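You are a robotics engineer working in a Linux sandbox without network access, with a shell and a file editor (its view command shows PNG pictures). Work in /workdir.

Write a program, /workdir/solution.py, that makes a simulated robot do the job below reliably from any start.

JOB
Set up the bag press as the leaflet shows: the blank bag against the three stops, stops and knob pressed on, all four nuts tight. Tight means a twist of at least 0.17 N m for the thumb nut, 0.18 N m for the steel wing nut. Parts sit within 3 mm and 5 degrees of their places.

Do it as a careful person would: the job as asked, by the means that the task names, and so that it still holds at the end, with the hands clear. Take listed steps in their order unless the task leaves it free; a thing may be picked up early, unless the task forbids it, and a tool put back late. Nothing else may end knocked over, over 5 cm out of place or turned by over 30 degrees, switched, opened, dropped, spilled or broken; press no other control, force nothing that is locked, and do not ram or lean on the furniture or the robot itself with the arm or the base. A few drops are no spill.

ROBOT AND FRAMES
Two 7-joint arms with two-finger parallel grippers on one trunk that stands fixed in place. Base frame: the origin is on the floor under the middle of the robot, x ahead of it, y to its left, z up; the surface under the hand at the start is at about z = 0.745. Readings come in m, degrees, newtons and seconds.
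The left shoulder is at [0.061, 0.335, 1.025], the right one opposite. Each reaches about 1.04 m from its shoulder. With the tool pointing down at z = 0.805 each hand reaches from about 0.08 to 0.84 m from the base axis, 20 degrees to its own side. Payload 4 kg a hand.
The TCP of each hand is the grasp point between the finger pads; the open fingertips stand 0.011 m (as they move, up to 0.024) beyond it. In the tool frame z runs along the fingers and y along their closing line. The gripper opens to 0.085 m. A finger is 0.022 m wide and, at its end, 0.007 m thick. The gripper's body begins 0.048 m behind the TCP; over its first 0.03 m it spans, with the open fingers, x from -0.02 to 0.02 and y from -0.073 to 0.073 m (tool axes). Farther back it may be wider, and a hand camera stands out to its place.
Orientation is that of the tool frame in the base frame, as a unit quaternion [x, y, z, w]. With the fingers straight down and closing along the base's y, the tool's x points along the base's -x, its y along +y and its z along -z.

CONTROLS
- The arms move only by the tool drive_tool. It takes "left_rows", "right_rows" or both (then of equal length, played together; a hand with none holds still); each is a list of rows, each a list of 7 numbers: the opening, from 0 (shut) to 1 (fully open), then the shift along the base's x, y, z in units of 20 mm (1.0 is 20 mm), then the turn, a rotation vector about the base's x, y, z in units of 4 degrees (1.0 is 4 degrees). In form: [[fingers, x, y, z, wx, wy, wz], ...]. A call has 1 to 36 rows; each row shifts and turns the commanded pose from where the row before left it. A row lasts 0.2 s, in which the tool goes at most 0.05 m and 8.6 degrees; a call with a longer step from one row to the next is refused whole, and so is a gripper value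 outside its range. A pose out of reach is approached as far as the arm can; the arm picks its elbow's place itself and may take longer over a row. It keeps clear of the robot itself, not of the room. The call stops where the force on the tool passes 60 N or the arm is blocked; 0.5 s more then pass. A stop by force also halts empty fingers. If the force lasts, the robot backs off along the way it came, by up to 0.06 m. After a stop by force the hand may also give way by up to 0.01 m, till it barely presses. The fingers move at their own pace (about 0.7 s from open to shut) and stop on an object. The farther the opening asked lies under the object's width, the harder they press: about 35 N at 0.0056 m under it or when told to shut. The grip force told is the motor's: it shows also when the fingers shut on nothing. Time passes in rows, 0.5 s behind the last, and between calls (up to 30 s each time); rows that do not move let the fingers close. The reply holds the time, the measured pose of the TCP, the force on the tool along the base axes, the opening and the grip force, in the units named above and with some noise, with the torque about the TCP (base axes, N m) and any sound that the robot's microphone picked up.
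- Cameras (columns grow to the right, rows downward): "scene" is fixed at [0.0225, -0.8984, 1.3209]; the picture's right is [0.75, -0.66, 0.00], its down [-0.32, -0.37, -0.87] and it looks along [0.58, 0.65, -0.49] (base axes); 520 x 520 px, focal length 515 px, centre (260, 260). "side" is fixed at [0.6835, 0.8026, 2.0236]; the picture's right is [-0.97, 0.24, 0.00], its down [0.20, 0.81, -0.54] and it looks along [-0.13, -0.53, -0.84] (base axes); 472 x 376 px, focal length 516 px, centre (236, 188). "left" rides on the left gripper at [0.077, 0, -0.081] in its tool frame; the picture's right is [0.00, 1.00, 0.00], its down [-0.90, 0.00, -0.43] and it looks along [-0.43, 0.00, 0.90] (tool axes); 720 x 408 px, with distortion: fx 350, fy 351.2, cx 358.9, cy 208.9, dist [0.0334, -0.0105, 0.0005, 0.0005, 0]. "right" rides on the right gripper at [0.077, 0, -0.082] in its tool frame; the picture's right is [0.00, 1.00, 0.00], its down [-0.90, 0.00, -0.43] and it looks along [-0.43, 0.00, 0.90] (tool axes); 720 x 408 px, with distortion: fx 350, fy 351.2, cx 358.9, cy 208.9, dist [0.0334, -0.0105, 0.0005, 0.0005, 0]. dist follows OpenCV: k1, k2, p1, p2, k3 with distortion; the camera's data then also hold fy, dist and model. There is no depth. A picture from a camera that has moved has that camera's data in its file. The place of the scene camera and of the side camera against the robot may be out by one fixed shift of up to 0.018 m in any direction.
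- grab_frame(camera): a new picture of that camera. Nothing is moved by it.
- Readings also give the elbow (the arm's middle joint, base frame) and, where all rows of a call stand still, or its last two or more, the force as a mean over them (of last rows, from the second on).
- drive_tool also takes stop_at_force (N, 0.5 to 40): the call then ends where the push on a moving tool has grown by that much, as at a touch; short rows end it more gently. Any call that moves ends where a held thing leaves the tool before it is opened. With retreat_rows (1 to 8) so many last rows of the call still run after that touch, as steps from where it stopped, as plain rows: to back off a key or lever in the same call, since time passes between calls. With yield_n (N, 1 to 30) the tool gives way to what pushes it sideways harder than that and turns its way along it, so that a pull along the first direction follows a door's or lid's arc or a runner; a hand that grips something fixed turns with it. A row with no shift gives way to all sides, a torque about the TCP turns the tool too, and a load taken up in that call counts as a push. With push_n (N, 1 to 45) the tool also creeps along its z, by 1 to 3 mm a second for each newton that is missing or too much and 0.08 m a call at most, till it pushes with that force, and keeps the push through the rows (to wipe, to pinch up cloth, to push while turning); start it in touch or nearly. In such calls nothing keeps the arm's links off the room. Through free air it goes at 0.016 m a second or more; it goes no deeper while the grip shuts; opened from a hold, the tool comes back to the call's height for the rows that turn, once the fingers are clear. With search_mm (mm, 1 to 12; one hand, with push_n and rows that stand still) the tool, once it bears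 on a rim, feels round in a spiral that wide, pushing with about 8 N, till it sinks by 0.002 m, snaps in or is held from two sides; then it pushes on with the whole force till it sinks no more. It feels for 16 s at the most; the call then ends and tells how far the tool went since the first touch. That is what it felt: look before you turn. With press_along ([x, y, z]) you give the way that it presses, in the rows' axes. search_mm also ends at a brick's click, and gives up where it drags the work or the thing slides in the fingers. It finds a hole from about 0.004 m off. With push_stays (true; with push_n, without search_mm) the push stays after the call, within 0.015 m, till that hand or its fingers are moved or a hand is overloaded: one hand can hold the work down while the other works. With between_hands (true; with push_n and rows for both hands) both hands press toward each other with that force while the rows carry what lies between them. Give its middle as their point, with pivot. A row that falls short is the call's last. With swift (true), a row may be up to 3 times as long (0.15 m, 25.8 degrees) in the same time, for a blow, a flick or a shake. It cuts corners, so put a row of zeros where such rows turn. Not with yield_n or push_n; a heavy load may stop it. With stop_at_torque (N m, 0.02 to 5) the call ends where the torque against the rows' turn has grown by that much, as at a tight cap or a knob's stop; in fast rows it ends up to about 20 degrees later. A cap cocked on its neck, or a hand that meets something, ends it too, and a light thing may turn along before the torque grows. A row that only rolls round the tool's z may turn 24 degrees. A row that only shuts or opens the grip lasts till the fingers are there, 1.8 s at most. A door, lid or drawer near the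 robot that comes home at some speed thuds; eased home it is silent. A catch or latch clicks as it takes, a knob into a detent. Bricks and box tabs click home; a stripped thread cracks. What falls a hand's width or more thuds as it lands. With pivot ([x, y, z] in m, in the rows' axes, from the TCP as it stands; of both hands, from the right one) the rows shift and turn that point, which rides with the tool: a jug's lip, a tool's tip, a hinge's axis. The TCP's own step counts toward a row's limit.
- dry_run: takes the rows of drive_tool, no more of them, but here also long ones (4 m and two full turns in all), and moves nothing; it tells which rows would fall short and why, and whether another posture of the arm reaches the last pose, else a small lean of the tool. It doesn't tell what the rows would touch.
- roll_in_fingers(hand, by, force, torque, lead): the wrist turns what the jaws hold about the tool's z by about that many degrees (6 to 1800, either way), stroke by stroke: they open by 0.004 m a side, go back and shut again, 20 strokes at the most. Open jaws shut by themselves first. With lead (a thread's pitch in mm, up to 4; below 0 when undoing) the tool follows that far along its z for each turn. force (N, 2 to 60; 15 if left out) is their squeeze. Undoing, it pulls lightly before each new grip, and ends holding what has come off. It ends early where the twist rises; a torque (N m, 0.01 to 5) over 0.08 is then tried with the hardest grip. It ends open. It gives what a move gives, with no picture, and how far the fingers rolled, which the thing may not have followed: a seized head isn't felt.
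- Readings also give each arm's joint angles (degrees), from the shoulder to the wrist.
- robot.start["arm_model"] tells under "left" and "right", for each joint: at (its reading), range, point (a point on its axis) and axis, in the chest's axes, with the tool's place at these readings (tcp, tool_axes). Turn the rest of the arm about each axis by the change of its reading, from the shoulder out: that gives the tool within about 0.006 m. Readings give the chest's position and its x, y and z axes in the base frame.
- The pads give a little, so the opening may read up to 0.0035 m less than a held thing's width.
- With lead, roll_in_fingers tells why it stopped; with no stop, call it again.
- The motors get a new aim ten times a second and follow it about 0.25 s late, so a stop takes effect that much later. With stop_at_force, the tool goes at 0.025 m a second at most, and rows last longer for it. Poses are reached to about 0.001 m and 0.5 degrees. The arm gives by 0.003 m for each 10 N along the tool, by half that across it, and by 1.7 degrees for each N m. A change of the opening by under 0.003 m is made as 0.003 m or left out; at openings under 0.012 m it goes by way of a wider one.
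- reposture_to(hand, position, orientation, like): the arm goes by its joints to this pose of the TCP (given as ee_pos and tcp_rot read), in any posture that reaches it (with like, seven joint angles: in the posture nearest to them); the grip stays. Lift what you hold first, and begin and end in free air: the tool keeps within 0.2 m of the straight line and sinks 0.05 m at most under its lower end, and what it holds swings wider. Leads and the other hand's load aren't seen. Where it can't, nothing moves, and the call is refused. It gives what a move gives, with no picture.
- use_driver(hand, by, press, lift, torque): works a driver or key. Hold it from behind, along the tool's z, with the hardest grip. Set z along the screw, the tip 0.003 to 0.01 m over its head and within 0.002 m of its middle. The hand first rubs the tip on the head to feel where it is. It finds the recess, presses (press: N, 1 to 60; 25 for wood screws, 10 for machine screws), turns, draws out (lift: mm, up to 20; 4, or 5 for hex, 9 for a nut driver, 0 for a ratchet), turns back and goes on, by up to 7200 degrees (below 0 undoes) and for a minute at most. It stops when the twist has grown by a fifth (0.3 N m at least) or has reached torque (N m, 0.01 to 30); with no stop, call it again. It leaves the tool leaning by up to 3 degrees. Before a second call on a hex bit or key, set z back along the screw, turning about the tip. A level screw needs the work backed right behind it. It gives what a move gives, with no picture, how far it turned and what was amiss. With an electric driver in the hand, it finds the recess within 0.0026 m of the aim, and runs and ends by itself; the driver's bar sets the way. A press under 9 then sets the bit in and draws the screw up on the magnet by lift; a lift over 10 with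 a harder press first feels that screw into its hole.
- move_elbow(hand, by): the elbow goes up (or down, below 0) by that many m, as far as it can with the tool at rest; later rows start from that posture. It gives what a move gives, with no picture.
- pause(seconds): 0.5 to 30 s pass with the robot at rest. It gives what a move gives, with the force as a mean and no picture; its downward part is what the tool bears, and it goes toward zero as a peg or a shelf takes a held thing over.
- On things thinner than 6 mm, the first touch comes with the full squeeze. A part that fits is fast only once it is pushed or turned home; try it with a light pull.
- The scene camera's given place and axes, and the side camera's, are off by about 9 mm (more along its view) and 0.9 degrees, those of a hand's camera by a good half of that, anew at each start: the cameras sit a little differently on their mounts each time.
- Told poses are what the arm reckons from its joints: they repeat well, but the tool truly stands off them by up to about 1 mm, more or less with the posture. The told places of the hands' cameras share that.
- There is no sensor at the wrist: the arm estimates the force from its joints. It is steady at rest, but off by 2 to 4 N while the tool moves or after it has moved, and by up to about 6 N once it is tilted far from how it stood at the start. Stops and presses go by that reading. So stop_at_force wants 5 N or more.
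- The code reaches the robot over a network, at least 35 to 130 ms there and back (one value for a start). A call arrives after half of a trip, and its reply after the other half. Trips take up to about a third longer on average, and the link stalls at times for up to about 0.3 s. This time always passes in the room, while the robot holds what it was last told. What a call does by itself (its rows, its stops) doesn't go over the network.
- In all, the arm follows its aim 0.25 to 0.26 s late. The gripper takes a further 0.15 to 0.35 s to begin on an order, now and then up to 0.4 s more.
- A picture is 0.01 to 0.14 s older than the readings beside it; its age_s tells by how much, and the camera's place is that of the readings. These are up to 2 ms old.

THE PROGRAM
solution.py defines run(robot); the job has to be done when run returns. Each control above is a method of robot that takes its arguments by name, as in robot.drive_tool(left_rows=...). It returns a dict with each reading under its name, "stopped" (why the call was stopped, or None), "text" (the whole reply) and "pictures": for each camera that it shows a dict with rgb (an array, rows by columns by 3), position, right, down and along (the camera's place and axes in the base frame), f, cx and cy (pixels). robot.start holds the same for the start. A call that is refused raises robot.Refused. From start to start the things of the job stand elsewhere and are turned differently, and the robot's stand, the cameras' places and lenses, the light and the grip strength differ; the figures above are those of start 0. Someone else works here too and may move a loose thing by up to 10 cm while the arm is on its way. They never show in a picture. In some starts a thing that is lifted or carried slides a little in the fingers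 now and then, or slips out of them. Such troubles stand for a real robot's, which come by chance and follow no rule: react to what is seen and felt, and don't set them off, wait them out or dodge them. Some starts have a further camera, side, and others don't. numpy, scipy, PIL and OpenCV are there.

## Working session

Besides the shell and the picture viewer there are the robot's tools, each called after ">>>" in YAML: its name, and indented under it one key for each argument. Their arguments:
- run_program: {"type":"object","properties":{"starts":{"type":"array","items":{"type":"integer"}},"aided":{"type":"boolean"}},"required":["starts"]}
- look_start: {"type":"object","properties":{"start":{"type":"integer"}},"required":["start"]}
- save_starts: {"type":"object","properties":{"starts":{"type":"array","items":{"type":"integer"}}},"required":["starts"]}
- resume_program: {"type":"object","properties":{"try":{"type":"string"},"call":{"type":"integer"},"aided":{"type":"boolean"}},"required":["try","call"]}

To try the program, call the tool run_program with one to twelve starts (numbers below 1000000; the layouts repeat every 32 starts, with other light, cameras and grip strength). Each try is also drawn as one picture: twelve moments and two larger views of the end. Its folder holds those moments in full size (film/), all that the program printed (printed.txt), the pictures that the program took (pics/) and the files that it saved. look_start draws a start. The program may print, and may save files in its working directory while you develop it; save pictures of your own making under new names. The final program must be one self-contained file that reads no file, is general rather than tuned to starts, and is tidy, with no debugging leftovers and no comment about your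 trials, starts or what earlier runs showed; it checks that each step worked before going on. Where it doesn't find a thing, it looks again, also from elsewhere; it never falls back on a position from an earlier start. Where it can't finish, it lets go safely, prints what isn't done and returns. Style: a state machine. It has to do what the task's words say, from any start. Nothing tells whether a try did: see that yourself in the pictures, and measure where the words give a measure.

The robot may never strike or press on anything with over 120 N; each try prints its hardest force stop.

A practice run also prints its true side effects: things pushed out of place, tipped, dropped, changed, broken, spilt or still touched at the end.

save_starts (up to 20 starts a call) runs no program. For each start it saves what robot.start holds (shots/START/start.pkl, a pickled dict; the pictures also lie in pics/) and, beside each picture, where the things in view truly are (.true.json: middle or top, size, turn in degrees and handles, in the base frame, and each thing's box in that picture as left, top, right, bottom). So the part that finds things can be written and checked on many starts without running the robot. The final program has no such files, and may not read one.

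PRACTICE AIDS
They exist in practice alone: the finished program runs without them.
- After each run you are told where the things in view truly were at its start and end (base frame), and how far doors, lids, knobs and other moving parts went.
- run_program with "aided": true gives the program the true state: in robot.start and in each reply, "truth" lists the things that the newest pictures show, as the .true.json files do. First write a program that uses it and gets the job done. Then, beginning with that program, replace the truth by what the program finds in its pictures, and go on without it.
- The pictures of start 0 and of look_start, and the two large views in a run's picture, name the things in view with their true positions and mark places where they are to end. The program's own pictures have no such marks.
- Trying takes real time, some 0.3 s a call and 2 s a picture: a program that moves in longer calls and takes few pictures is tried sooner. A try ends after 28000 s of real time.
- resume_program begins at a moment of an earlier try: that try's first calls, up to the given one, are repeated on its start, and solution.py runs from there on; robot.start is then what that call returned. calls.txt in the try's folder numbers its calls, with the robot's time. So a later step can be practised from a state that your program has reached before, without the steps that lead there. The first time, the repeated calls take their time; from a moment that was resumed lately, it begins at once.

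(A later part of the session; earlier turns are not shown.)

```bash
cd /workdir; cat src/h_job.py
```

```text
# ---------------------------------------------------------------- the job

# Places to look at (mm, plate's frame), each with the yaw of the hand.
SURVEY = {"left": [(-330, -60, -90), (-330, 90, 0), (-330, -70, 0), (-330, 230, 90), (-350, 270, 0), (-330, -40, 90),
                   (-110, 30, 45), (-60, 230, 150)],
          "right": [(360, -80, -90), (380, 200, -90), (380, 210, 0), (380, 30, 0), (380, -120, 0), (360, -50, 90),
                    (20, 0, -45), (150, 230, -150)]}
BAG_EDGE = -59.2 * MM
THREAD_PITCH = 1 * MM
MOST_TROUBLES, MOST_ROUNDS = 8, 14


class Trouble(Exception):
    """Something did not go as planned."""


class Step:
    """One part to be fitted: its place on its base, and how far above that place it first meets the base (mm).

    A part that has to be pressed or screwed home stays perched above its place till then.
    """

    def __init__(self, kind, base, spot, entry, perch=0.0, yaw=0.0):
        self.kind, self.base, self.spot = kind, base, placed(*np.multiply(spot, MM), yaw)
        self.entry, self.perch = entry * MM, perch * MM
        self.troubles = self.rounds = self.stagings = self.searches = 0


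def leaflet_steps():
    return ([Step(STOP, PLATE, (*xy, 0), 9, 3) for xy in STOP_PINS]
            + [Step(REST, PLATE, (*xy, 0), 14) for xy in REST_PLACES]
            + [Step(BLOCK, PLATE, (*xy, 0), 40) for xy in HINGE_STUDS]
            + [Step(BAR, PLATE, (0, 96.7, 0), 21)]
            + [Step(KEEPER, PLATE, (*xy, 21), 19) for xy in HINGE_STUDS]
            + [Step(THUMB_NUT, PLATE, (*xy, 30), 10, 6.5) for xy in HINGE_STUDS]
            + [Step(BAG, PLATE, (19, -1.7, 0), 18), Step(SCREEN, BAR, (0, -96.2, 3), 19)]
            + [Step(JAW, BAR, (*xy, 23), 21) for xy in BAR_STUDS]
            + [Step(WING_NUT, BAR, (*xy, 31.3), 12.7, 9, 90) for xy in BAR_STUDS]
            + [Step(KNOB, SCREEN, (0, -85, 20), 9, 3), Step(SQUEEGEE, PLATE, (0, SLOT_Y, 0), 18)])


class Job:
    """The state machine.  A state is a method that returns the next state, or raises Trouble."""

    def __init__(self, robot):
        self.robot, self.world, self.steps = robot, World(), leaflet_steps()
        self.arms = [Arm(robot, side) for side in ("left", "right")]
        self.arm = self.thing = self.transfer = self.target = self.lost_at = None
        self.holding = self.plate_in_doubt = False

    def run(self, state):
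        while state:
            try:
                state = state()
            except (Trouble, self.robot.Refused) as trouble:
                print(f"{self.step.kind.name}: {trouble}")
                self.step.troubles += 1
                state = None if state == self.give_up else self.recover if self.step.troubles < MOST_TROUBLES else self.give_up

    @property
    def step(self):
        return self.steps[0]

    @property
    def goal(self):
        return self.world.one(self.step.base).pose @ self.step.spot

    def favouring(self, arm, by):
        return {other: by * (other is not arm) for other in self.arms}

    def nearest_arm(self, place):
        return min(self.arms, key=lambda arm: np.linalg.norm(arm.shoulder - place))

    # ------------------------------------------------------------ moving and looking

    def use(self, arm):
        """Makes this the working arm, with the other one out of its way."""
        if self.arm not in (None, arm):
            self.park()
        self.arm = arm

    def park(self):
        self.go(Pose(self.arm.shoulder + 0.29 * X + 0.21 * self.arm.outward + 0.03 * Z, DOWN))

    def go(self, pose, opening=None):
        """Takes the hand, and what it holds, through free air to the pose."""
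        arm, load = self.arm, self.thing if self.holding else None
        if opening is not None:
            arm.asked_opening = opening
        for attempt in range(3):
            way = route(self.world, arm, pose, load)
            if way and arm.move(*way):
                arm.raise_elbow()
                return
            log("go failed", bool(way), arm.reply["stopped"], pose.p - arm.pose.p)  #DEV
            arm.take_pose_as_aim()
            self.check_hold()
            arm.raise_elbow()
            if attempt or not way:
                retreat = Pose(arm.shoulder + (0.36, 0, 0.09), tool_rotation(arm.yaw))
                arm.move(*route(self.world, arm, retreat, load) or [arm.aim.raised(0.05)])
                arm.unwind()
        raise Trouble("the arm found no way")

    def check_hold(self):
        if self.holding and self.arm.opening < self.transfer.width - 5 * MM:
            held = self.arm.pose @ self.thing.in_hand
            lowest = held(self.thing.shape.corners)[:, 2].min()
            self.thing.pose, self.holding = held.raised(self.world.ground(held.p[None], self.thing)[0] - lowest), False
            raise Trouble("it slipped out of the fingers")

    def look_at(self, place, span, yaw=None, *but):
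        """Two views of the place, from a little apart."""
        arm, pose = self.arm, viewpoint(self.world, self.arm, place, span, yaw, *but)
        if not pose:
            raise Trouble("there is no view of it")
        self.go(pose, FULL_OPENING)
        views = [arm.look()]
        others = [pose.shifted(side * 0.05 * pose.R[:, 1]) for side in (1, -1)]
        other = min(others, key=lambda it: arm.strain(it.p, it.R) - 99 * self.world.clearance(hand_boxes(FULL_OPENING), it))
        self.go(other if arm.strain(other.p, other.R) < np.inf else pose.raised(0.03))
        return views + [arm.look()]

    def tour(self, arm, spots, span):
        """Pictures of these spots; those that the arm cannot get to see are left out."""
        pictures = []
        for x, y, yaw in spots:
            target = self.world.plate.pose((x * MM, y * MM, 0.06 if abs(yaw) == 150 else -PLATE_THICKNESS))
            pose = viewpoint(self.world, arm, target, span, yaw)
            if pose:
                self.use(arm)
                self.go(pose, FULL_OPENING)
                pictures.append(arm.picture())
        return pictures

    def sight_base(self, views):
        """Where these views put the step's place; that cancels the errors of the arm and its camera."""
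        base = self.world.one(self.step.base)
        views = self.world.dress(views, base, *self.world.all(PINS))
        pose = fit(views, base.shape, base.pose, (1.5, 1.5, 0.02, 0.01, 0.01, 0.1), (4, 3, 2))
        score, pins = edge_score(views, base.shape, pose), pins_near(base.kind, *self.step.spot.p[:2])
        log("base", ((pose @ self.step.spot).p - self.goal.p) / MM, score)  #DEV
        show("base", views[0], (base.shape, pose))  #DEV
        if pins:
            starts = [pose.shifted((x * MM, y * MM, 0)) for x, y in itertools.product((-3, -1.5, 0, 1.5, 3), repeat=2)]
            fitted = max((fit(views, pins, start, (1, 1, 0.02, 0.01, 0.01, 0.01), (2, 2)) for start in starts),
                         key=lambda it: edge_score(views, pins, it))
            log("pins", ((fitted @ self.step.spot).p - self.goal.p) / MM, edge_score(views, pins, fitted))  #DEV
            show("pins", views[0], (pins, fitted))  #DEV
            if edge_score(views, pins, fitted) > 0.35:
                pose, score = fitted, max(score, edge_score(views, pins, fitted))
        if score < 0.42 - 0.05 * self.step.troubles:
            self.plate_in_doubt = True
            raise Trouble(f"the {base.kind.name} is not where it was seen")
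        return pose @ self.step.spot

    def sight_in_place(self, views):
        """Tells whether these views show the part at the step's place or perched over it; if so, its pose is set."""
        thing, step = self.thing, self.step
        views = self.world.dress(views, thing)
        starts = [self.goal @ placed(z=rise, yaw=yaw) for rise in {0, step.perch}
                  for yaw in (range(0, 180, 12) if step.kind is WING_NUT else [0])]
        fits = [fit(views, thing.shape, start, (2, 2, 2, 1.5, 1.5, 5), (8, 6, 4, 3, 2, 2)) for start in starts]
        seen = best(Thing(thing.kind, pose, edge_score(views, thing.shape, pose)) for pose in fits)
        log("in place", (seen.place - self.goal(thing.shape.centre)) / MM, rotation_vector(seen.pose.R @ self.goal.R.T), seen.rating)  #DEV
        show("check", views[0], (thing.shape, seen.pose))  #DEV
        if seen.rating < 0.45 or not self.at_place(seen):
            return False
        thing.pose = seen.pose
        return True

    # ------------------------------------------------------------ states: finding things

    def find_plate(self):
        """Looks from where the hands start, from their easy postures, and then from ever higher up."""
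        views = [arm.view(self.robot.start["pictures"][arm.side]) for arm in self.arms]
        for rise in (0, 0.06, 0.12):
            for arm in self.arms:
                arm.move(arm.aim.shifted(rise * (Z - arm.outward))) if rise else arm.unwind()
                views.append(arm.look())
            for view in views:
                view.grey = colour_cast(view.smooth[view.open_area > 0][::50])
            self.world.spot_plate(views)
            if self.world.plate:
                return self.survey
        return self.give_up

    def survey(self):
        """Tours the bench with both cameras, calibrates them on those pictures, and finds all the things."""
        world, views = self.world, []
        for arm in self.arms:
            pictures = self.tour(arm, SURVEY[arm.side], 0.28)
            if not calibrate(arm, pictures):
                raise Trouble(f"the {arm.side} camera does not make out its fingers")
            bench = world.plate.pose(np.random.default_rng(0).uniform((0.26, -0.18, -0.018), (0.46, 0.37, -0.018), (300, 3)) * (-arm.outward[1], 1, 1))
            own = [arm.view(picture) for picture in pictures]
            arm.grey = colour_cast(np.vstack([view.sample(view.project(bench)[None])[0][view.sees(bench)] for view in own]))
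            views += [arm.view(picture) for picture in pictures]
        world.spot_fixtures(views)
        world.spot_loose_things(views, LOOSE_KINDS)
        log_world(world)  #DEV
        return self.choose

    def choose(self):
        """Picks the part for the leaflet's next step."""
        world = self.world
        world.hunches = [hunch for hunch in world.hunches if any(map(world.missing, hunch[1]))]
        if not self.steps:
            return self.finish
        if self.plate_in_doubt:
            return self.track_plate
        if world.hunches:
            return self.follow_hunch
        if not world.loose(self.step.kind):
            return self.search
        self.step.rounds += 1
        self.thing = min(world.loose(self.step.kind), key=lambda thing: (
            not self.at_place(thing), not self.in_the_way(thing), thing.troubles, thing is not self.thing,
            thing.pose.tilt + 50 * np.linalg.norm(thing.place - self.goal.p)))
        if not self.in_the_way(self.thing):
            self.thing = next(filter(self.in_the_way, world.loose(*SMALL_KINDS)), self.thing)
        return self.inspect if self.step.rounds <= MOST_ROUNDS else self.give_up

    def in_the_way(self, thing):
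        """Whether the thing lies at, under or next to the step's place."""
        points = self.goal.inv(thing.pose(thing.shape.points))[:, :2]
        corners = self.step.kind.shape.corners[:, :2]
        return ((points > corners.min(0) - 8 * MM) & (points < corners.max(0) + 8 * MM)).all(1).any()

    def at_place(self, thing):
        """Whether the thing sits at the step's place, or perches over it."""
        if thing.kind is not self.step.kind:
            return False
        apart = thing.place - self.goal(thing.shape.centre)
        if thing.kind is BAG:
            return thing.pose.tilt < 20 and np.linalg.norm(apart) < 0.06
        turned = min(np.linalg.norm(rotation_vector((thing.pose @ same).R @ self.goal.R.T)) for same in thing.kind.same)
        return (np.linalg.norm(apart[:2]) < 4.5 * MM and -3 * MM < apart[2] < self.step.perch + 3 * MM
                and (thing.pose.tilt < 9 if self.step.perch else turned < 5))

    def follow_hunch(self):
        """Takes a close look at the likeliest of the patches that were unclear from afar."""
        self.world.hunches.sort(key=lambda hunch: hunch[0])
        _, kinds, place = self.world.hunches.pop()
        if viewpoint(self.world, self.nearest_arm(place), place, 0.17):
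            self.use(self.nearest_arm(place))
            seen = self.world.spot_at(self.look_at(place, 0.17), kinds, place)
            log("hunch", place, seen and (seen.kind.name, seen.rating))  #DEV
        return self.choose

    def search(self):
        """Looks for the missing part: round where it was last, else over the whole bench, from new sides each time."""
        step, views = self.step, []
        if self.lost_at is not None:
            x, y, _ = self.world.plate.pose.inv(self.lost_at) / MM
            tours = {self.nearest_arm(self.lost_at): [(x, y - 50, 0), (x, y + 50, 0), (x - 50, y, 90), (x + 50, y, -90)]}
            self.lost_at = None
        elif step.searches < 3:
            step.searches += 1
            tours = {arm: [(x * -arm.outward[1], y, (-45, 45, 110)[step.searches - 1] * arm.outward[1])
                           for x, y in ((100, -160), (300, -130), (470, -130), (470, 60), (300, 60), (470, 260), (300, 260), (100, 60))]
                     for arm in self.arms}
        else:
            return self.give_up
        for arm, spots in tours.items():
            views += [arm.view(picture) for picture in self.tour(arm, spots, 0.26)]
        self.world.spot_loose_things(views, [step.kind])
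        self.world.spot_loose_things(views, [step.kind] * (not self.world.loose(step.kind)), True)
        log_world(self.world)  #DEV
        return self.choose

    def next_transfer(self, arms):
        step, goal = self.step, self.goal
        if self.thing.kind is not step.kind:
            return plan_rough_transfer(self.world, arms, self.thing)
        if step.kind is BAG:
            goal = goal @ Pose((4 * MM, BAG_EDGE + 8 * MM, 59 * MM), turn(X, 90))
        return (plan_transfer(self.world, arms, self.thing, goal, step.entry, 3 * (1 + step.stagings))
                or plan_rough_transfer(self.world, arms, self.thing))

    def inspect(self):
        """Takes a close look at the part, with the hand that is to pick it up."""
        thing, yaw = self.thing, None
        transfer = None if self.at_place(thing) else self.next_transfer(self.favouring(self.arm, 0.3))
        if transfer and thing.kind in SMALL_KINDS:
            yaw = yaw_and_lean((transfer.start @ transfer.take).R)[0]
        self.use(transfer.arm if transfer else self.nearest_arm(thing.place))
        views = self.look_at(thing.place, 0.15 + thing.shape.radius, yaw, thing)
        if thing.kind is self.step.kind and self.in_the_way(thing) and self.sight_in_place(views):
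            return self.fasten
        seen = self.world.spot_again(views, thing)
        log("inspect", thing.kind.name, seen and (seen.kind.name, (seen.place - thing.place) / MM, seen.pose.p, seen.pose.yaw, seen.pose.tilt, seen.rating))  #DEV
< truncated lines 295-333 >
...MM)
        if abs(arm.opening - transfer.width + MM) > 3.5 * MM:
            raise Trouble("the fingers did not shut on it")
        thing.in_hand = Pose((arm.pose.inv @ tool).p * (1, 0, 1)) @ transfer.hold.inv
        self.holding = True
        arm.move(arm.aim.raised(0.045), pace=0.012)
        self.check_hold()
        return self.carry

    def sight_held(self, view):
        """Finds how the part sits in the fingers: as it was taken, unless the picture clearly shows that it slid."""
        thing = self.thing
        expected, axes = view.hand @ thing.in_hand, view.hand.R
        pose = fit([view], thing.shape, expected, (1, 0.05, 0.02, 0.02, 0.1, 0.02), (5, 3, 2, 2), axes)
        starts = [expected.turned(turn(axes[:, 1], angle), view.hand.p).shifted(-drop * Z) for angle in (-8, 0, 8) for drop in (0, 4 * MM)]
        slid = max((fit([view], thing.shape, start, (5, 0.05, 5, 0.05, 10, 0.05), (10, 6, 4, 3, 2, 2), axes) for start in starts),
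                   key=lambda it: edge_score([view], thing.shape, it))
        scores = [edge_score([view], thing.shape, it) for it in (pose, slid)]
        log("held", *[(axes.T @ (it(thing.shape.centre) - expected(thing.shape.centre)) / MM, axes.T @ rotation_vector(it.R @ expected.R.T)) for it in (pose, slid)], scores)  #DEV
        clearly = scores[1] > scores[0] + 0.1 + 0.2 * ramp(distance(slid, pose), 4 * MM, 1.5 * MM)
        thing.in_hand = view.hand.inv @ (slid if clearly else pose)
        show("held", view, (thing.shape, view.hand @ thing.in_hand))  #DEV
        if max(scores) < 0.25:
            raise Trouble("it has twisted in the fingers")

    def carry(self):
        """Brings the part near its target, and looks at both."""
        arm, thing, transfer, step = self.arm, self.thing, self.transfer, self.step
        self.target = transfer.goal
        above = (self.target @ thing.in_hand.inv).raised(0.018 + step.entry * transfer.final)
        if thing.kind is BAG:
            self.go(above)
            return self.lay_bag
        base = self.world.one(step.base)
        landmarks = base.pose((pins_near(base.kind, *step.spot.p[:2]) or base.shape).points)
        self.go(hover_pose(self.world, arm, thing, above, landmarks) if transfer.final else above)
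        view = arm.look()
        if not transfer.rough:
            self.sight_held(view)
        if not transfer.final:
            step.stagings += 1
            return self.set_down
        thing.pose = view.hand @ thing.in_hand
        self.target = self.sight_base([view]) @ self.goal.inv @ self.target
        return self.seat

    def set_down(self):
        """Lowers the part onto the mat, for a new grip or for the other hand."""
        tool = self.target @ self.thing.in_hand.inv
        self.go(tool.raised(0.015))
        self.arm.move(tool.raised(-0.5 * MM), pace=0.004, stop_at_force=10)
        log("set down", (self.arm.pose.p - tool.p) / MM, self.arm.reply["stopped"])  #DEV
        self.release()
        return self.choose

    def seat(self):
        """Lowers the part onto its pins or into its place; where it bears on a rim, it feels for the way in."""
        arm, step, tool = self.arm, self.step, self.target @ self.thing.in_hand.inv
        self.go(tool.raised(step.entry + 0.012))
        for force in (8, 13, None, None):
            arm.move(tool.raised(-0.006), pace=0.004, stop_at_force=force) if force else arm.feel_down(12)
            log("seat", (arm.pose.p - tool.p) / MM, rotation_vector(arm.pose.R @ tool.R.T), arm.force, (arm.reply["stopped"] or "")[:50])  #DEV
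            self.check_hold()
            if arm.pose.p[2] - tool.p[2] < step.perch + 1.5 * MM:
                self.release()
                return self.fasten
        raise Trouble("it does not go down")

    def release(self):
        arm = self.arm
        self.thing.pose, self.holding = arm.pose @ self.thing.in_hand, False
        arm.set_opening(self.transfer.last_opening)
        if not arm.move(arm.aim.shifted(0.04 * way_out(arm.aim)), pace=0.015):
            arm.take_pose_as_aim()

    def lay_bag(self):
        """Stands the bag just behind the front stops, and lowers it onto its back with the far finger."""
        arm, bag = self.arm, self.thing
        tool, foot = self.target @ bag.in_hand.inv, self.target((0, -57.5 * MM, 0))
        across = self.goal.R[:, 0]
        leaning = tool.turned(turn(across, -10), foot)
        arm.move(tool, leaning, pace=0.006, swing=3)
        snap("bag0", arm)  #DEV
        self.holding = False
        arm.set_opening(0.022)
        snap("bag1", arm)  #DEV
        top = self.target((0, 57.5 * MM, 0))
        tips = leaning((0, 0, fingertip(0.022) - 0.014))
        along = (tips - top) @ across * across
        arc = [Pose(foot + turn(across, -angle) @ (top - foot) + along - 0.011 * self.goal.R[:, 1] - (fingertip(0.022) - 0.014) * tool.R[:, 2], tool.R)
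               for angle in range(20, 61, 5)]
        arm.move(*arc, pace=0.008, swing=3)
        snap("bag2", arm)  #DEV
        arm.move(arm.aim.shifted(0.02 * self.goal.R[:, 1]), arm.aim.shifted(0.025 * self.goal.R[:, 1] + 0.04 * Z), pace=0.006)
        bag.pose = self.goal.shifted(4 * MM * across)
        return self.align_bag

    # ------------------------------------------------------------ states: making a part fast

    def fasten(self):
        return {STOP: self.press, KNOB: self.press, THUMB_NUT: self.screw_thumb_nut, WING_NUT: self.screw_wing_nut,
                BAG: self.align_bag}.get(self.step.kind, self.check)

    def press(self):
        """Presses the part home with the shut fingertips, listening for its snap."""
        thing = self.thing
        top = np.r_[thing.pose.p[:2], self.goal(thing.shape.corners)[:, 2].max()]
        stance = fingertip_stance(self.world, self.favouring(self.arm, 1), top, thing)
        if not stance:
            raise Trouble("no hand can press it")
        arm, pose = stance
        self.use(arm)
        self.go(pose.raised(0.015), 0)
        arm.move(pose.raised(-0.045), pace=0.003, stop_at_force=40)
        snapped, left = "snap" in arm.reply["text"], arm.pose.p[2] - pose.p[2]
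        log("pressed", (arm.pose.p - pose.p) / MM, arm.force, snapped)  #DEV
        arm.move(pose.raised(0.03))
        if abs(left) > (3 if snapped else 1.2) * MM:
            raise Trouble("it is not home")
        thing.pose = Pose(np.r_[thing.pose.p[:2], self.goal.p[2]], self.goal.R)
        return self.check

    def begin_strokes(self, height, opening, carried):
        """Strokes round the nut as it will sit in the end, and how far above that it is now."""
        nut = self.thing
        rise = np.clip(nut.pose.p[2] - self.goal.p[2], 0, self.step.perch)
        nut.pose = placed(*nut.pose.p[:2], self.goal.p[2], nut.pose.yaw)
        strokes = plan_strokes(self.world, self.favouring(self.arm, 1), nut, height, opening, carried)
        if not strokes:
            raise Trouble("no hand can turn it")
        log("strokes", strokes.arm.side, strokes.lean, strokes.first, strokes.last, rise / MM)  #DEV
        self.use(strokes.arm)
        return strokes, rise

    def twist(self, strokes, yaw, rise, steps):
        """Turns on in small steps from this yaw; the torques met."""
        torques = []
        for step in range(steps):
            self.arm.move(strokes.at(yaw - 3 * (step + 1), rise))
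            torques.append(self.arm.torque[2])
        return np.array(torques)

    def screw_thumb_nut(self):
        """Turns the nut with the hardest grip, stroke by stroke, till the fingers slip on it."""
        strokes, rise = self.begin_strokes(6.5 * MM, 0.034, True)
        arm, first, last, tight = self.arm, strokes.first, strokes.last, 0
        self.go(strokes.at(first, rise + 0.03), 0.034)
        if not arm.move(strokes.at(first, rise), pace=0.005, stop_at_force=12):
            raise Trouble("the fingers met something on their way down")
        while rise > -5 * THREAD_PITCH:
            arm.set_opening(0.015)
            if abs(arm.opening - 0.023) > 3 * MM:
                raise Trouble("the fingers did not shut on it")
            strokes.sweep(first, last, max(rise, 0))
            log("stroke", rise / MM, (arm.pose.p - arm.aim.p) / MM, arm.force, arm.torque)  #DEV
            twist = arm.let_go(0.034)
            log("   twist", twist)  #DEV
            tight += twist > 0.17
            if tight == 2:
                arm.move(arm.aim.raised(0.04), pace=0.015)
                return self.check
            rise -= (first - last) / 360 * THREAD_PITCH
            strokes.sweep(last, first, max(rise, 0))
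        raise Trouble("it does not get tight")

    def screw_wing_nut(self):
        """Drives the wings round between the nearly shut fingers, half a turn a time, till the twist rises."""
        strokes, rise = self.begin_strokes(10 * MM, 0.047, False)
        arm, wings, last = self.arm, self.thing.pose.yaw, strokes.last + 15

        def entry():
            return strokes.first - (strokes.first - wings) % 180

        yaw = entry()
        self.go(strokes.at(yaw, rise + 0.035), 0.03)
        if not arm.move(strokes.at(yaw, rise), pace=0.005, stop_at_force=12):
            raise Trouble("the fingers met something on their way down")
        while rise > -5 * THREAD_PITCH:
            arm.set_opening(0.02)
            if arm.opening > 0.026:
                raise Trouble("the wings lie across the fingers")
            through = strokes.sweep(yaw, last, max(rise, 0), stop_at_torque=0.4)
            log("stroke", rise / MM, yaw, arm.yaw, (arm.pose.p - arm.aim.p) / MM, arm.force, arm.torque, arm.reply["stopped"])  #DEV
            rise -= max(yaw - arm.yaw - 35, 0) / 360 * THREAD_PITCH
            wings, yaw = arm.yaw + 35, arm.yaw
            if not through:
                torques = self.twist(strokes, yaw, max(rise, 0), 3)
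                log("twist", torques, arm.opening)  #DEV
                if torques.max() > 0.3:
                    arm.move(strokes.at(wings - 10, max(rise, 0)))
                    arm.move(arm.aim.raised(0.04), pace=0.015)
                    self.thing.pose = placed(*self.thing.pose.p, wings)
                    return self.check
            arm.set_opening(0.047)
            strokes.sweep(arm.yaw, entry(), max(rise, 0))
            yaw = entry()
        raise Trouble("it does not get tight")

    def align_bag(self):
        """Slides the bag against the three stops under a fingertip."""
        bag = self.thing
        for _ in range(6):
            views = self.look_at(self.goal.p, 0.3, 0, bag)
            goal = self.sight_base(views)
            starts = [bag.pose.shifted(shift) for shift in lathe([(0, 0), (0.01, 0)], sides=4)[3:]]
            seen = best(self.world.without(bag).sight(views, BAG, start, (8, 8, 0.05, 0.02, 0.02, 4)) for start in starts)
            bag.pose, off = seen.pose, goal.inv @ seen.pose
            log("bag", off.p / MM, off.yaw, seen.rating)  #DEV
            show("bag", views[0], (bag.shape, bag.pose))  #DEV
            if seen.rating < DOUBTFUL:
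                raise Trouble("it does not lie flat on the plate")
            if np.linalg.norm(off.p[:2]) < 1.2 * MM and abs(off.yaw) < 0.5:
                snap("bagdone", self.arm)  #DEV
                return self.next_step
            reach = (goal.p - bag.pose.p) * (1, 1, 0)
            reach += MM * unit(reach)
            stance = fingertip_stance(self.world, self.favouring(self.arm, 1), bag.pose((0, -0.02, MM)), bag, reach=reach)
            if not stance:
                raise Trouble("no hand can slide it")
            arm, pose = stance
            self.use(arm)
            self.go(pose.raised(0.015), 0)
            arm.move(pose.raised(-0.005), pace=0.002, stop_at_force=6)
            log("touch", (arm.pose.p - pose.p) / MM, arm.force)  #DEV
            arm.move(arm.aim.raised(-2 * MM))
            arm.move(arm.aim.shifted(reach), pace=0.002)
            log("dragged", reach / MM, arm.force)  #DEV
            arm.move(arm.aim.raised(0.03))
            bag.pose = goal
        raise Trouble("it does not come to lie against the stops")

    # ------------------------------------------------------------ states: checking, recovering, ending

    def check(self):
        """Looks whether the part sits at its place; if not, it finds out how else the part lies."""
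        thing = self.thing
        views = self.look_at(thing.place, 0.15 + thing.shape.radius, None, thing)
        if not self.sight_in_place(views):
            self.thing = self.world.spot_again(views, thing)
            self.lost_at = None if self.thing else thing.place
            raise Trouble("it does not sit at its place")
        upright = turn(Z, thing.pose.yaw) if thing.kind in (BAR, SCREEN, WING_NUT) else self.goal.R
        thing.pose = Pose(np.r_[thing.pose.p[:2], self.goal.p[2]], upright)
        return self.next_step

    def next_step(self):
        self.plate_in_doubt = np.linalg.norm(self.thing.pose.p - self.goal.p) > 2.5 * MM
        if self.step.base is PLATE and self.step.kind is not BAR:
            self.thing.pose = self.goal
        self.thing.seated = True
        self.steps.pop(0)
        return self.choose

    def track_plate(self):
        """Looks whether the plate has been shifted."""
        self.plate_in_doubt = False
        self.world.track_plate(self.look_at(self.world.plate.pose.p, 0.36, None, *self.world.all(BAG, SCREEN)))
        return self.choose

    def recover(self):
        """Frees the hand, setting down what it holds, so that the step can begin anew."""
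        arm, thing = self.arm, self.thing
        if not self.world.all(PINS):
            return self.survey if self.world.plate else self.find_plate
        if thing:
            thing.troubles += 1
        self.plate_in_doubt |= self.step.troubles % 3 == 2
        arm.take_pose_as_aim()
        if self.holding:
            arm.move(arm.aim.raised(0.05), pace=0.015)
            self.check_hold()
            self.target = plan_putting_aside(self.world, arm, thing)
            if self.target:
                return self.set_down
            return self.give_up
        if self.world.clearance(hand_boxes(arm.opening), arm.pose) < 0.01:
            arm.set_opening(min(arm.opening + 2 * PLAY, FULL_OPENING))
            arm.move(arm.aim.raised(0.04), pace=0.015)
        return self.choose

    def give_up(self):
        """Lets go of what is held where it touches down, and tells what is not done."""
        print("Not done:", ", ".join(step.kind.name for step in self.steps))
        if self.holding:
            self.arm.move(self.arm.aim.raised(MAT_LEVEL - self.arm.aim.p[2]), pace=0.005, stop_at_force=8)
            self.release()
        if self.arm:
            self.park()

    def finish(self):
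        self.park()
        print("The bag press is set up.")


def run(robot):
    job = Job(robot)
    job.run(job.find_plate)
```

```bash
cd /workdir; sed -n 288,338p src/h_job.py
```

```text
            yaw = yaw_and_lean((transfer.start @ transfer.take).R)[0]
        self.use(transfer.arm if transfer else self.nearest_arm(thing.place))
        views = self.look_at(thing.place, 0.15 + thing.shape.radius, yaw, thing)
        if thing.kind is self.step.kind and self.in_the_way(thing) and self.sight_in_place(views):
            return self.fasten
        seen = self.world.spot_again(views, thing)
        log("inspect", thing.kind.name, seen and (seen.kind.name, (seen.place - thing.place) / MM, seen.pose.p, seen.pose.yaw, seen.pose.tilt, seen.rating))  #DEV
        show("inspect", views[0], ((seen or thing).shape, (seen or thing).pose))  #DEV
        if not seen or seen.kind is not thing.kind:
            self.lost_at = thing.place
            raise Trouble("it is not where it was seen")
        self.thing, seen.troubles = seen, thing.troubles
        if self.at_place(seen):
            return self.fasten
        return self.choose if np.linalg.norm(seen.place - thing.place) > 0.03 else self.plan

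    def plan(self):
        self.transfer = self.next_transfer(self.favouring(self.arm, 2))
        if not self.transfer:
            raise Trouble("no hand can take it to its place")
        log_transfer(self.transfer)  #DEV
        self.use(self.transfer.arm)
        return self.grasp

    # ------------------------------------------------------------ states: moving a part

    def grasp(self):
        """Makes sure from just above that the part is still there, takes it and lifts it."""
        arm, thing, transfer = self.arm, self.thing, self.transfer
        tool = transfer.start @ transfer.take
        back = way_out(tool)
        self.go(tool.shifted(0.035 * back), transfer.first_opening)
        views = self.world.dress([arm.look()], thing)
        seen = fit(views, thing.shape, transfer.start, (2, 2, 0.02, 0.02, 0.02, 1), (6, 4, 3, 2))
        log("pregrasp", (seen(thing.shape.centre) - thing.place) / MM, rotation_vector(seen.R @ transfer.start.R.T), edge_support(views, thing.shape, seen), edge_score(views, thing.shape, seen))  #DEV
        show("pregrasp", views[0], (thing.shape, seen))  #DEV
        if thing.kind is not BAG:
            if edge_score(views, thing.shape, seen) < 0.35:
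                raise Trouble("it has been moved")
            tool = seen @ transfer.take
        if not (arm.move(tool.shifted(0.03 * back)) and arm.move(tool, pace=0.005, stop_at_force=12)):
            raise Trouble("the fingers met something on their way down")
        arm.set_opening(0 if transfer.rough else max(0, transfer.width - 8 * MM))
        log("gripped", arm.opening, transfer.width, (arm.pose.inv @ tool).p / MM)  #DEV
        if transfer.rough:
            transfer.width = max(arm.opening, 8 * MM)
        if abs(arm.opening - transfer.width + MM) > 3.5 * MM:
            raise Trouble("the fingers did not shut on it")
        thing.in_hand = Pose((arm.pose.inv @ tool).p * (1, 0, 1)) @ transfer.hold.inv
        self.holding = True
        arm.move(arm.aim.raised(0.045), pace=0.012)
```

```bash
cd /workdir; cat src/g_plan.py
```

```text
# ---------------------------------------------------------------- planning ways and looks

SIGHT = np.array([-np.sin(np.radians(19)), 0, np.cos(np.radians(19))])


def route(world, arm, goal, load=None):
    """Waypoints from the arm's aim to the goal that keep the hand and its load clear of everything, or None."""
    hand = hand_boxes(max(arm.opening, arm.asked_opening), min(arm.opening, arm.asked_opening))

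    def clearance(pose):
        if load is None:
            return world.clearance(hand, pose)
        return min(world.clearance(hand, pose, load), world.clearance(load.shape.boxes, pose @ load.in_hand, load))

    def above(pose, z, back):
        p = np.r_[pose.p[:2] + back * unit(arm.shoulder + 0.3 * X - pose.p)[:2], max(z, pose.p[2])]
        return Pose(p, pose.R)

    start = arm.aim
    ends = [(end.p, clearance(end)) for end in (start, goal)]
    enough = min(0.018, 0.005 + 0.08 * distance(start, goal))
    ways = [[goal]] + [[above(start, z, back), above(goal, z, back), goal]
                       for z in (0.87, 0.91, 0.96, 1.02, 1.08) for back in (0, 0.06, 0.15)]
    for way in ways:
        poses = [pose for pose, _ in arm.course(way, 0.015, 6)]
        spans = arm.posture(np.array([pose.p for pose in poses]), np.array([pose.R for pose in poses]))[0]
        if 0.25 < spans.min() and spans.max() < 0.73 and all(
                clearance(pose) >= min(enough, *(gap - MM + 0.2 * np.linalg.norm(pose.p - p) for p, gap in ends)) for pose in poses):
            return way
    return None


def viewpoint(world, arm, target, span, yaw=None, *but):
    """A pose of the tool from which its camera sees the target from about this far, with about this yaw, or None."""
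    options = []
    for new_yaw, tip, more in itertools.product(range(-180, 180, 15), (-10, 0, 10, 20), (0, 0.04, 0.1)):
        for away in (0, 12, 24, 36):
            outward = np.cross(unit((target - arm.shoulder) * (1, 1, 0)), Z)
            R = turn(outward, away) @ turn(Z, new_yaw) @ turn(Y, -tip) @ DOWN
            turned = abs(wrap(new_yaw - (arm.yaw if yaw is None else yaw))) / (150 if yaw is None else 20)
            options.append((target - R @ (CAMERA_PLACE + (span + more) * SIGHT), R, turned + abs(tip) / 30 + away / 15 + more / 0.04))
    p, R, cost = map(np.array, zip(*options))
    cost += arm.strain(p, R)
    around = target + box(-12, 12, -12, 12, 0, 5) * MM
    for i in np.argsort(cost)[:min(400, np.isfinite(cost).sum())]:
        pose = Pose(p[i], R[i])
        if world.clearance(hand_boxes(FULL_OPENING), pose, enough=0.03) >= 0.025 and not any(
                thing.shape.hides(thing.pose.inv(around), thing.pose.inv(pose(CAMERA_PLACE))).any()
                for thing in world.others(*but) if thing.shape.radius > 0.05 and thing.shape.gaps(thing.pose.inv([target]))[0] > 0.02):
            return pose
    return None


# ---------------------------------------------------------------- planning grasps

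PLAY = 5 * MM
HOVER = 0.05
# Ways to open the fingers round a thing, the roomiest first: play on each side, shift along the closing line, and a cost.
GAPES = [(PLAY, 0, 0), (3 * MM, 0, 0.7), (3.5 * MM, 2 * MM, 1.5), (3.5 * MM, -2 * MM, 1.5)]


def footing(kind, grasps, pose, level, easy_lean):
    """By grasp and by the thing's symmetry: what the tool's lean costs; infinite where the hand would meet this level."""
    p, R = grasps.at([pose @ same for same in kind.same])
    lean = np.degrees(np.arccos(np.clip(-R[..., 2, 2], -1, 1)))
    cost = np.where((lean < 2.6 * easy_lean) & (np.abs(R[..., 2, 1]) < 0.5), (lean / easy_lean) ** 2, np.inf)
    for width in np.unique(grasps.width):
        chosen = np.isfinite(cost) & (grasps.width == width)[:, None]
        heights = p[chosen][:, 2:] + R[chosen][:, 2] @ box_corners(hand_boxes(width + 2 * PLAY, width)).T - level
        cost[chosen] += np.where((heights[:, :48].min(1) > 1.4 * MM) & (heights[:, 48:].min(1) > 8 * MM), 0, np.inf)
    return cost


def way_out(tool):
    """The direction nearest to upward in which the fingers can leave what lies between them."""
    return unit(Z - tool.R[:, 1] * tool.R[2, 1])


def roomiest_gape(world, tool, width, *but):
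    """How the fingers can open at this pose and leave it: (play, shift, cost), with an infinite cost if they cannot."""
    for play, shift, cost in GAPES:
        boxes, pose = hand_boxes(width + 2 * play, width), tool.shifted(shift * tool.R[:, 1])
        body = world.clearance(boxes[6:], pose, *but) - 4 * MM
        if body < -2 * MM:
            break
        gap = min(body, world.clearance(boxes[:6], pose, *but))
        if gap > 0.7 * MM:
            gap = min(gap, *(world.clearance(boxes, pose.shifted(rise * way_out(pose)), *but) for rise in (0.012, 0.03)))
        if gap > 0.7 * MM:
            return play, shift, cost + ramp(gap, 4 * MM, MM)
    return 0.0, 0.0, np.inf


def steadiness(kind, resting):
    """How steadily the thing stands like this: the width of its foot against its height."""
    corners = resting(kind.shape.corners)
    foot = corners[corners[:, 2] < 0.3 * MM, :2]
    return min(np.ptp(foot @ turn(Z, yaw)[:2, 0]) for yaw in range(0, 180, 10)) / corners[:, 2].max()


class End:
    """One end of a transfer: what each grasp costs an arm with the thing at this pose."""

    def __init__(self, world, arm, thing, grasps, pose, cost, rise=HOVER):
        self.world, self.arm, self.thing, self.grasps = world, arm, thing, grasps
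        self.poses = [pose @ same for same in thing.kind.same]
        self.cost, self.gapes = cost.copy(), {}
        rows, columns = np.nonzero(np.isfinite(cost))
        rotations = np.array([pose.R for pose in self.poses])[columns]
        p = np.array([pose.p for pose in self.poses])[columns] + np.einsum("nij,nj->ni", rotations, grasps.p[rows])
        R = rotations @ grasps.R[rows]
        self.cost[rows, columns] += np.maximum(arm.strain(p, R), arm.strain(p + rise * Z, R))

    def best(self, grasp):
        """The thing's pose that suits the grasp best, with the fingers' play and shift there."""
        column = self.cost[grasp].argmin()
        return self.poses[column], *self.gapes[grasp, column]

    def check(self, grasp):
        """Charges the grasp for how near the hand comes to other things; tells whether that was known already."""
        column = self.cost[grasp].argmin()
        if (grasp, column) in self.gapes:
            return True
        tool = self.poses[column] @ self.grasps[grasp]
        *self.gapes[grasp, column], cost = roomiest_gape(self.world, tool, self.grasps.width[grasp], self.thing)
        self.cost[grasp, column] += cost
        return False


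@dataclasses.dataclass
class Transfer:
    """How an arm takes a thing from one pose to another; `take` and `hold` are the tool's poses in the thing's frame."""
    arm: Arm
    start: Pose
    goal: Pose
    take: Pose
    hold: Pose
    width: float
    first_opening: float
    last_opening: float
    cost: float
    final: bool = True
    rough: bool = False


def grasp_costs(start, goal):
    return start.grasps.cost + start.cost.min(1) + goal.cost.min(1)


def cheapest_transfer(start, goal, limit=np.inf):
    """The cheapest transfer between two ends of one arm, or None if there is none under the limit."""
    while True:
        total = grasp_costs(start, goal)
        grasp = total.argmin()
        if total[grasp] >= limit:
            return None
        if start.check(grasp) and goal.check(grasp):
            (first, play, shift), (last, last_play, last_shift) = start.best(grasp), goal.best(grasp)
            width = goal.grasps.width[grasp]
            return Transfer(start.arm, first, last, start.grasps[grasp] @ Pose(shift * Y), goal.grasps[grasp], width,
                            start.grasps.width[grasp] + 2 * play, width + 2 * (last_play - abs(last_shift)), total[grasp])


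def turns_of(kind, resting, step):
    """The resting in all its distinct turns about the upright."""
    period = 360 // sum(angle_between(same.R @ resting.R[2], resting.R[2]) < 1 for same in kind.same)
    return [placed(yaw=yaw) @ resting for yaw in range(0, period, step)]


def detours(kind, footings, goal_footing, toll):
    """For each resting, about what it costs to reach the goal from it by setting the thing down at least once more."""
    def between(a, b):
        return (kind.holds.cost + a.min(1) + b.min(1)).min()

    hops = np.array([[between(a, b) for b in footings] for a in footings]) + toll + 1
    onward = np.array([between(a, goal_footing) for a in footings])
    for _ in range(2):
        onward = np.minimum(onward, (hops + onward).min(1))
    return (hops + onward).min(1)


def plan_transfer(world, arms, thing, goal, entry, toll):
    """The next transfer on the thing's cheapest way to the goal; every setting down on the way costs the toll."""
    kind = thing.kind
    start_footing = footing(kind, kind.takes, thing.pose, thing.pose(thing.shape.corners)[:, 2].min(), 30)
    goal_footing = footing(kind, kind.holds, goal, PLATE_LEVEL, 15)
    starts = [End(world, arm, thing, kind.takes, thing.pose, start_footing + bias) for arm, bias in arms.items()]
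    goals = [End(world, arm, thing, kind.holds, goal, goal_footing, entry + 0.02) for arm in arms]
    chosen, least = None, 30.0
    for start, end in zip(starts, goals):
        transfer = cheapest_transfer(start, end, least)
        if transfer:
            chosen, least = transfer, transfer.cost
    if least < toll + 1 or kind is BAG:
        return chosen

    footings = [footing(kind, kind.holds, resting, 0, 30) + 1.5 * ramp(steadiness(kind, resting), 0.3, 0.05) for resting in kind.restings]
    rest_costs, options = detours(kind, footings, goal_footing, toll), []
    wishes = [thing.place, (0.5, 0)] + [arm.shoulder * 0.75 + 0.45 * X for arm in arms]
    for spot, (resting, stand, detour) in itertools.product(world.free_spots(thing, wishes), zip(kind.restings, footings, rest_costs)):
        if np.isfinite(start_footing.min(1) + stand.min(1)).any():
            for way in turns_of(kind, resting, 30):
                stages = [End(world, arm, thing, kind.holds, way.shifted(spot), stand) for arm in arms]
                onward = min(detour, *(grasp_costs(stage, end).min() for stage, end in zip(stages, goals)))
                options += [(grasp_costs(start, stage).min() + toll + onward, onward, start, stage, stages, detour)
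                            for start, stage in zip(starts, stages)]
    for bound, onward, start, stage, stages, detour in sorted(options, key=lambda option: option[0])[:150]:
        if bound >= least - 0.2:
            break
        if world.has_room(thing, stage.poses[0]):
            transfer = cheapest_transfer(start, stage, least - toll - onward)
            if transfer:
                limit = min(detour, least - toll - transfer.cost)
                nexts = [cheapest_transfer(a, b, limit) for a, b in zip(stages, goals)]
                total = transfer.cost + toll + min([detour] + [onward.cost for onward in nexts if onward])
                if total < least:
                    chosen, least, transfer.final = transfer, total, False
    return chosen


def rough_grips(thing):
    """All level closing lines across the thing, whatever its faces: (cost, the tool's pose, the width)."""
    points = thing.pose(thing.shape.points)
    low, high = points[:, 2].min(), points[:, 2].max()
    for yaw, lean, share, ahead in itertools.product(range(0, 360, 15), range(-45, 46, 15), (0.15, 0.35, 0.6), (-12, -6, 0, 6, 12)):
        R = turn(Z, yaw) @ turn(Y, lean) @ DOWN
        tips = np.r_[(thing.place + ahead * MM * turn(Z, yaw)[:, 0])[:2], low + share * (high - low) + 6 * MM * abs(R[2, 0])]
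        local = (points - tips) @ R
        across = local[(np.abs(local[:, 0]) < 11 * MM) & (local[:, 2] < -MM), 1]
        if len(across) > 5 and np.ptp(across) < 0.07:
            width = np.ptp(across)
            tool = Pose(tips + R @ (0, across.min() + width / 2, -fingertip(width)), R)
            yield abs(ahead) / 6 + 3 * share + abs(lean) / 30 + width / 0.02, tool, width


def plan_rough_transfer(world, arms, thing):
    """For a thing that no proper grasp reaches: a transfer that carries it, as it lies, to a freer spot; or None."""
    options = [(cost + bias + arm.strain(np.array([tool.p, tool.p + HOVER * Z]), np.array([tool.R] * 2)).max(), arm, tool, width)
               for cost, tool, width in rough_grips(thing) for arm, bias in arms.items()]
    foot = np.r_[thing.place[:2], thing.pose(thing.shape.corners)[:, 2].min()]
    spots = {arm: world.free_spots(thing, [arm.shoulder * 0.75 + 0.45 * X], MAT_LEVEL)[0] for arm in arms}
    for cost, arm, tool, width in sorted((option for option in options if option[0] < np.inf), key=lambda option: option[0]):
        if box_gaps(tool.inv(thing.pose(thing.shape.points)), hand_boxes(width + 2 * PLAY)).min() > 2 * MM:
            play, shift, extra = roomiest_gape(world, tool, width, thing)
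            for yaw in (0, 45, -45, 90, -90) * bool(extra < np.inf):
                goal, hold = thing.pose.turned(turn(Z, yaw), foot).shifted(spots[arm] - foot), thing.pose.inv @ tool
                put = goal @ hold
                if arm.strain(put.p, put.R) < 2 and roomiest_gape(world, put, width, thing)[0] == PLAY:
                    return Transfer(arm, thing.pose, goal, hold @ Pose(shift * Y), hold, width, width + 2 * play, width + 2 * PLAY,
                                    cost + extra, False, True)
    return None


def plan_putting_aside(world, arm, thing):
    """A pose in which the arm can set down the thing as it now holds it, or None."""
    options = []
    hand = hand_boxes(arm.opening + 2 * PLAY, arm.opening)
    for spot, resting, same, yaw in itertools.product(world.free_spots(thing, [thing.place, arm.shoulder * 0.75 + 0.45 * X]),
                                                      thing.kind.restings, thing.kind.same, range(0, 360, 30)):
        pose = placed(*spot, yaw) @ resting @ same
        tool = pose @ thing.in_hand.inv
        lean = angle_between(tool.R[:, 2], -Z)
        if lean < 70:
            options.append((lean / 20 + np.linalg.norm(spot - thing.place) / 0.2 + arm.strain(tool.p, tool.R), pose))
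    for cost, pose in sorted(options, key=lambda option: option[0]):
        if np.isfinite(cost) and world.has_room(thing, pose) and world.clearance(hand, pose @ thing.in_hand.inv, thing) > 0.3 * MM:
            return pose
    return None


# ---------------------------------------------------------------- planning presses and strokes

def fingertip_stance(world, arms, point, *but, reach=np.zeros(3)):
    """An arm and a pose at which its shut fingertips bear on the point from above and can go on by `reach`, or None."""
    options = []
    for (arm, bias), yaw, lean in itertools.product(arms.items(), range(0, 360, 15), (0, 12, -12, 22, -22, 32, -32, 42, -42)):
        R = turn(Z, yaw) @ turn(Y, lean) @ DOWN
        corner = np.array([6.35 * MM * np.sign(-R[2, 0]) * (lean != 0), 0, fingertip(0) - 4.65 * MM])
        p = point + 4.65 * MM * Z - R @ corner
        strain = arm.strain(np.array([p, p + reach, p + 0.03 * Z]), np.array([R] * 3)).max()
        options.append((bias + strain + (lean / 22) ** 2 + abs(wrap(yaw - arm.yaw)) / 360, arm, Pose(p, R)))
    for cost, arm, pose in sorted(options, key=lambda option: option[0]):
        if np.isfinite(cost) and all(world.clearance(hand_boxes(0), pose.shifted(shift + 4 * MM * Z), *but) > 3 * MM
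                                     for shift in (0 * reach, reach)):
            return arm, pose
    return None


def hover_pose(world, arm, thing, tool, landmarks):
    """A pose near this one of the tool from which its camera sees most of the landmarks past the held thing."""
    ahead = unit(tool.R[:, 0] * (1, 1, 0))
    hand, options = hand_boxes(arm.opening), [(0.0, tool)]
    for (back, aside), rise in itertools.product(((0.05, 0), (0.03, 0), (0, 0), (0.02, 0.07), (0.02, -0.07), (-0.04, 0.05), (-0.04, -0.05)),
                                                 (0, 0.03, 0.07)):
        pose = tool.shifted(-back * ahead + aside * np.cross(Z, ahead) + rise * Z)
        held, eye = pose @ thing.in_hand, pose(CAMERA_PLACE)
        if arm.strain(pose.p, pose.R) < np.inf and min(world.clearance(hand, pose, thing), world.clearance(thing.shape.boxes, held, thing)) > 0.01:
            sight = pose.inv(landmarks) - CAMERA_PLACE
            shown = (np.abs(np.degrees(np.arctan2(-sight[:, 0], sight[:, 2])) - 25) < 27) & (np.abs(sight[:, 1]) < 0.9 * sight[:, 2])
            for shape, at in ((thing.shape, held), (finger_shape(round(arm.opening / MM)), pose)):
                shown &= ~shape.hides(at.inv(landmarks), at.inv(eye), 3 * MM)
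            options.append(((shown * unit(eye - landmarks)[:, 2] / np.linalg.norm(sight, axis=1)).sum(), pose))
    return max(options, key=lambda option: option[0])[1]


class Strokes:
    """The tool's poses round a nut, by their yaw; the lean either turns with the nut or stays toward the shoulder."""

    def __init__(self, world, arm, nut, height, opening, lean, carried):
        self.arm, self.lean, self.carried = arm, lean, carried
        self.tips, self.reach = nut.pose.p + height * Z, fingertip(0.022)
        self.outward = unit((nut.pose.p - arm.shoulder) * (1, 1, 0))
        yaws = heading(self.outward) + np.arange(-160, 161, 10)
        poses = [self.at(yaw) for yaw in yaws]
        free = [arm.strain(pose.p, pose.R) < 2.6 and abs(arm.winding(pose, yaw)) < 166
                and world.clearance(hand_boxes(opening), pose, nut) > 2 * MM for pose, yaw in zip(poses, yaws)]
        runs = [[yaw for _, yaw in run] for ok, run in itertools.groupby(zip(free, yaws), key=lambda pair: pair[0]) if ok]
        run = max(runs, key=len, default=[0])
        self.last, self.first = run[0], run[-1]

    def at(self, yaw, rise=0.0):
        if self.carried:
            R = turn(Z, yaw) @ turn(Y, self.lean) @ DOWN
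        else:
            R = turn(np.cross(self.outward, Z), self.lean) @ turn(Z, yaw) @ DOWN
        return Pose(self.tips + rise * Z - self.reach * R[:, 2], R)

    def sweep(self, start, end, rise, **options):
        """Turns the tool from one yaw to another."""
        step = 8 if self.carried and self.lean else 20
        yaws = np.linspace(start, end, 2 + int(abs(end - start) / step))
        self.arm.move(self.at(start, rise)) if distance(self.arm.aim, self.at(start, rise)) > 0.2 * MM else None
        return self.arm.move(*[self.at(yaw, rise) for yaw in yaws[1:]], swing=step + 0.3, **options)


def plan_strokes(world, arms, nut, height, opening, carried):
    """The widest and least leaning strokes that an arm can make round the nut, or None."""
    leans = (0, -10, -16, -22, -28, 22) if carried else (0, 4, 8, 12, 16)
    enough = 60 if carried else 230
    options = []
    for (arm, bias), lean in itertools.product(arms.items(), leans):
        strokes = Strokes(world, arm, nut, height, opening, lean, carried)
        if strokes.first - strokes.last >= enough:
            options.append((bias + abs(lean) / 6 + 300 / (strokes.first - strokes.last), strokes))
    return min(options, key=lambda option: option[0], default=(0, None))[1]
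```

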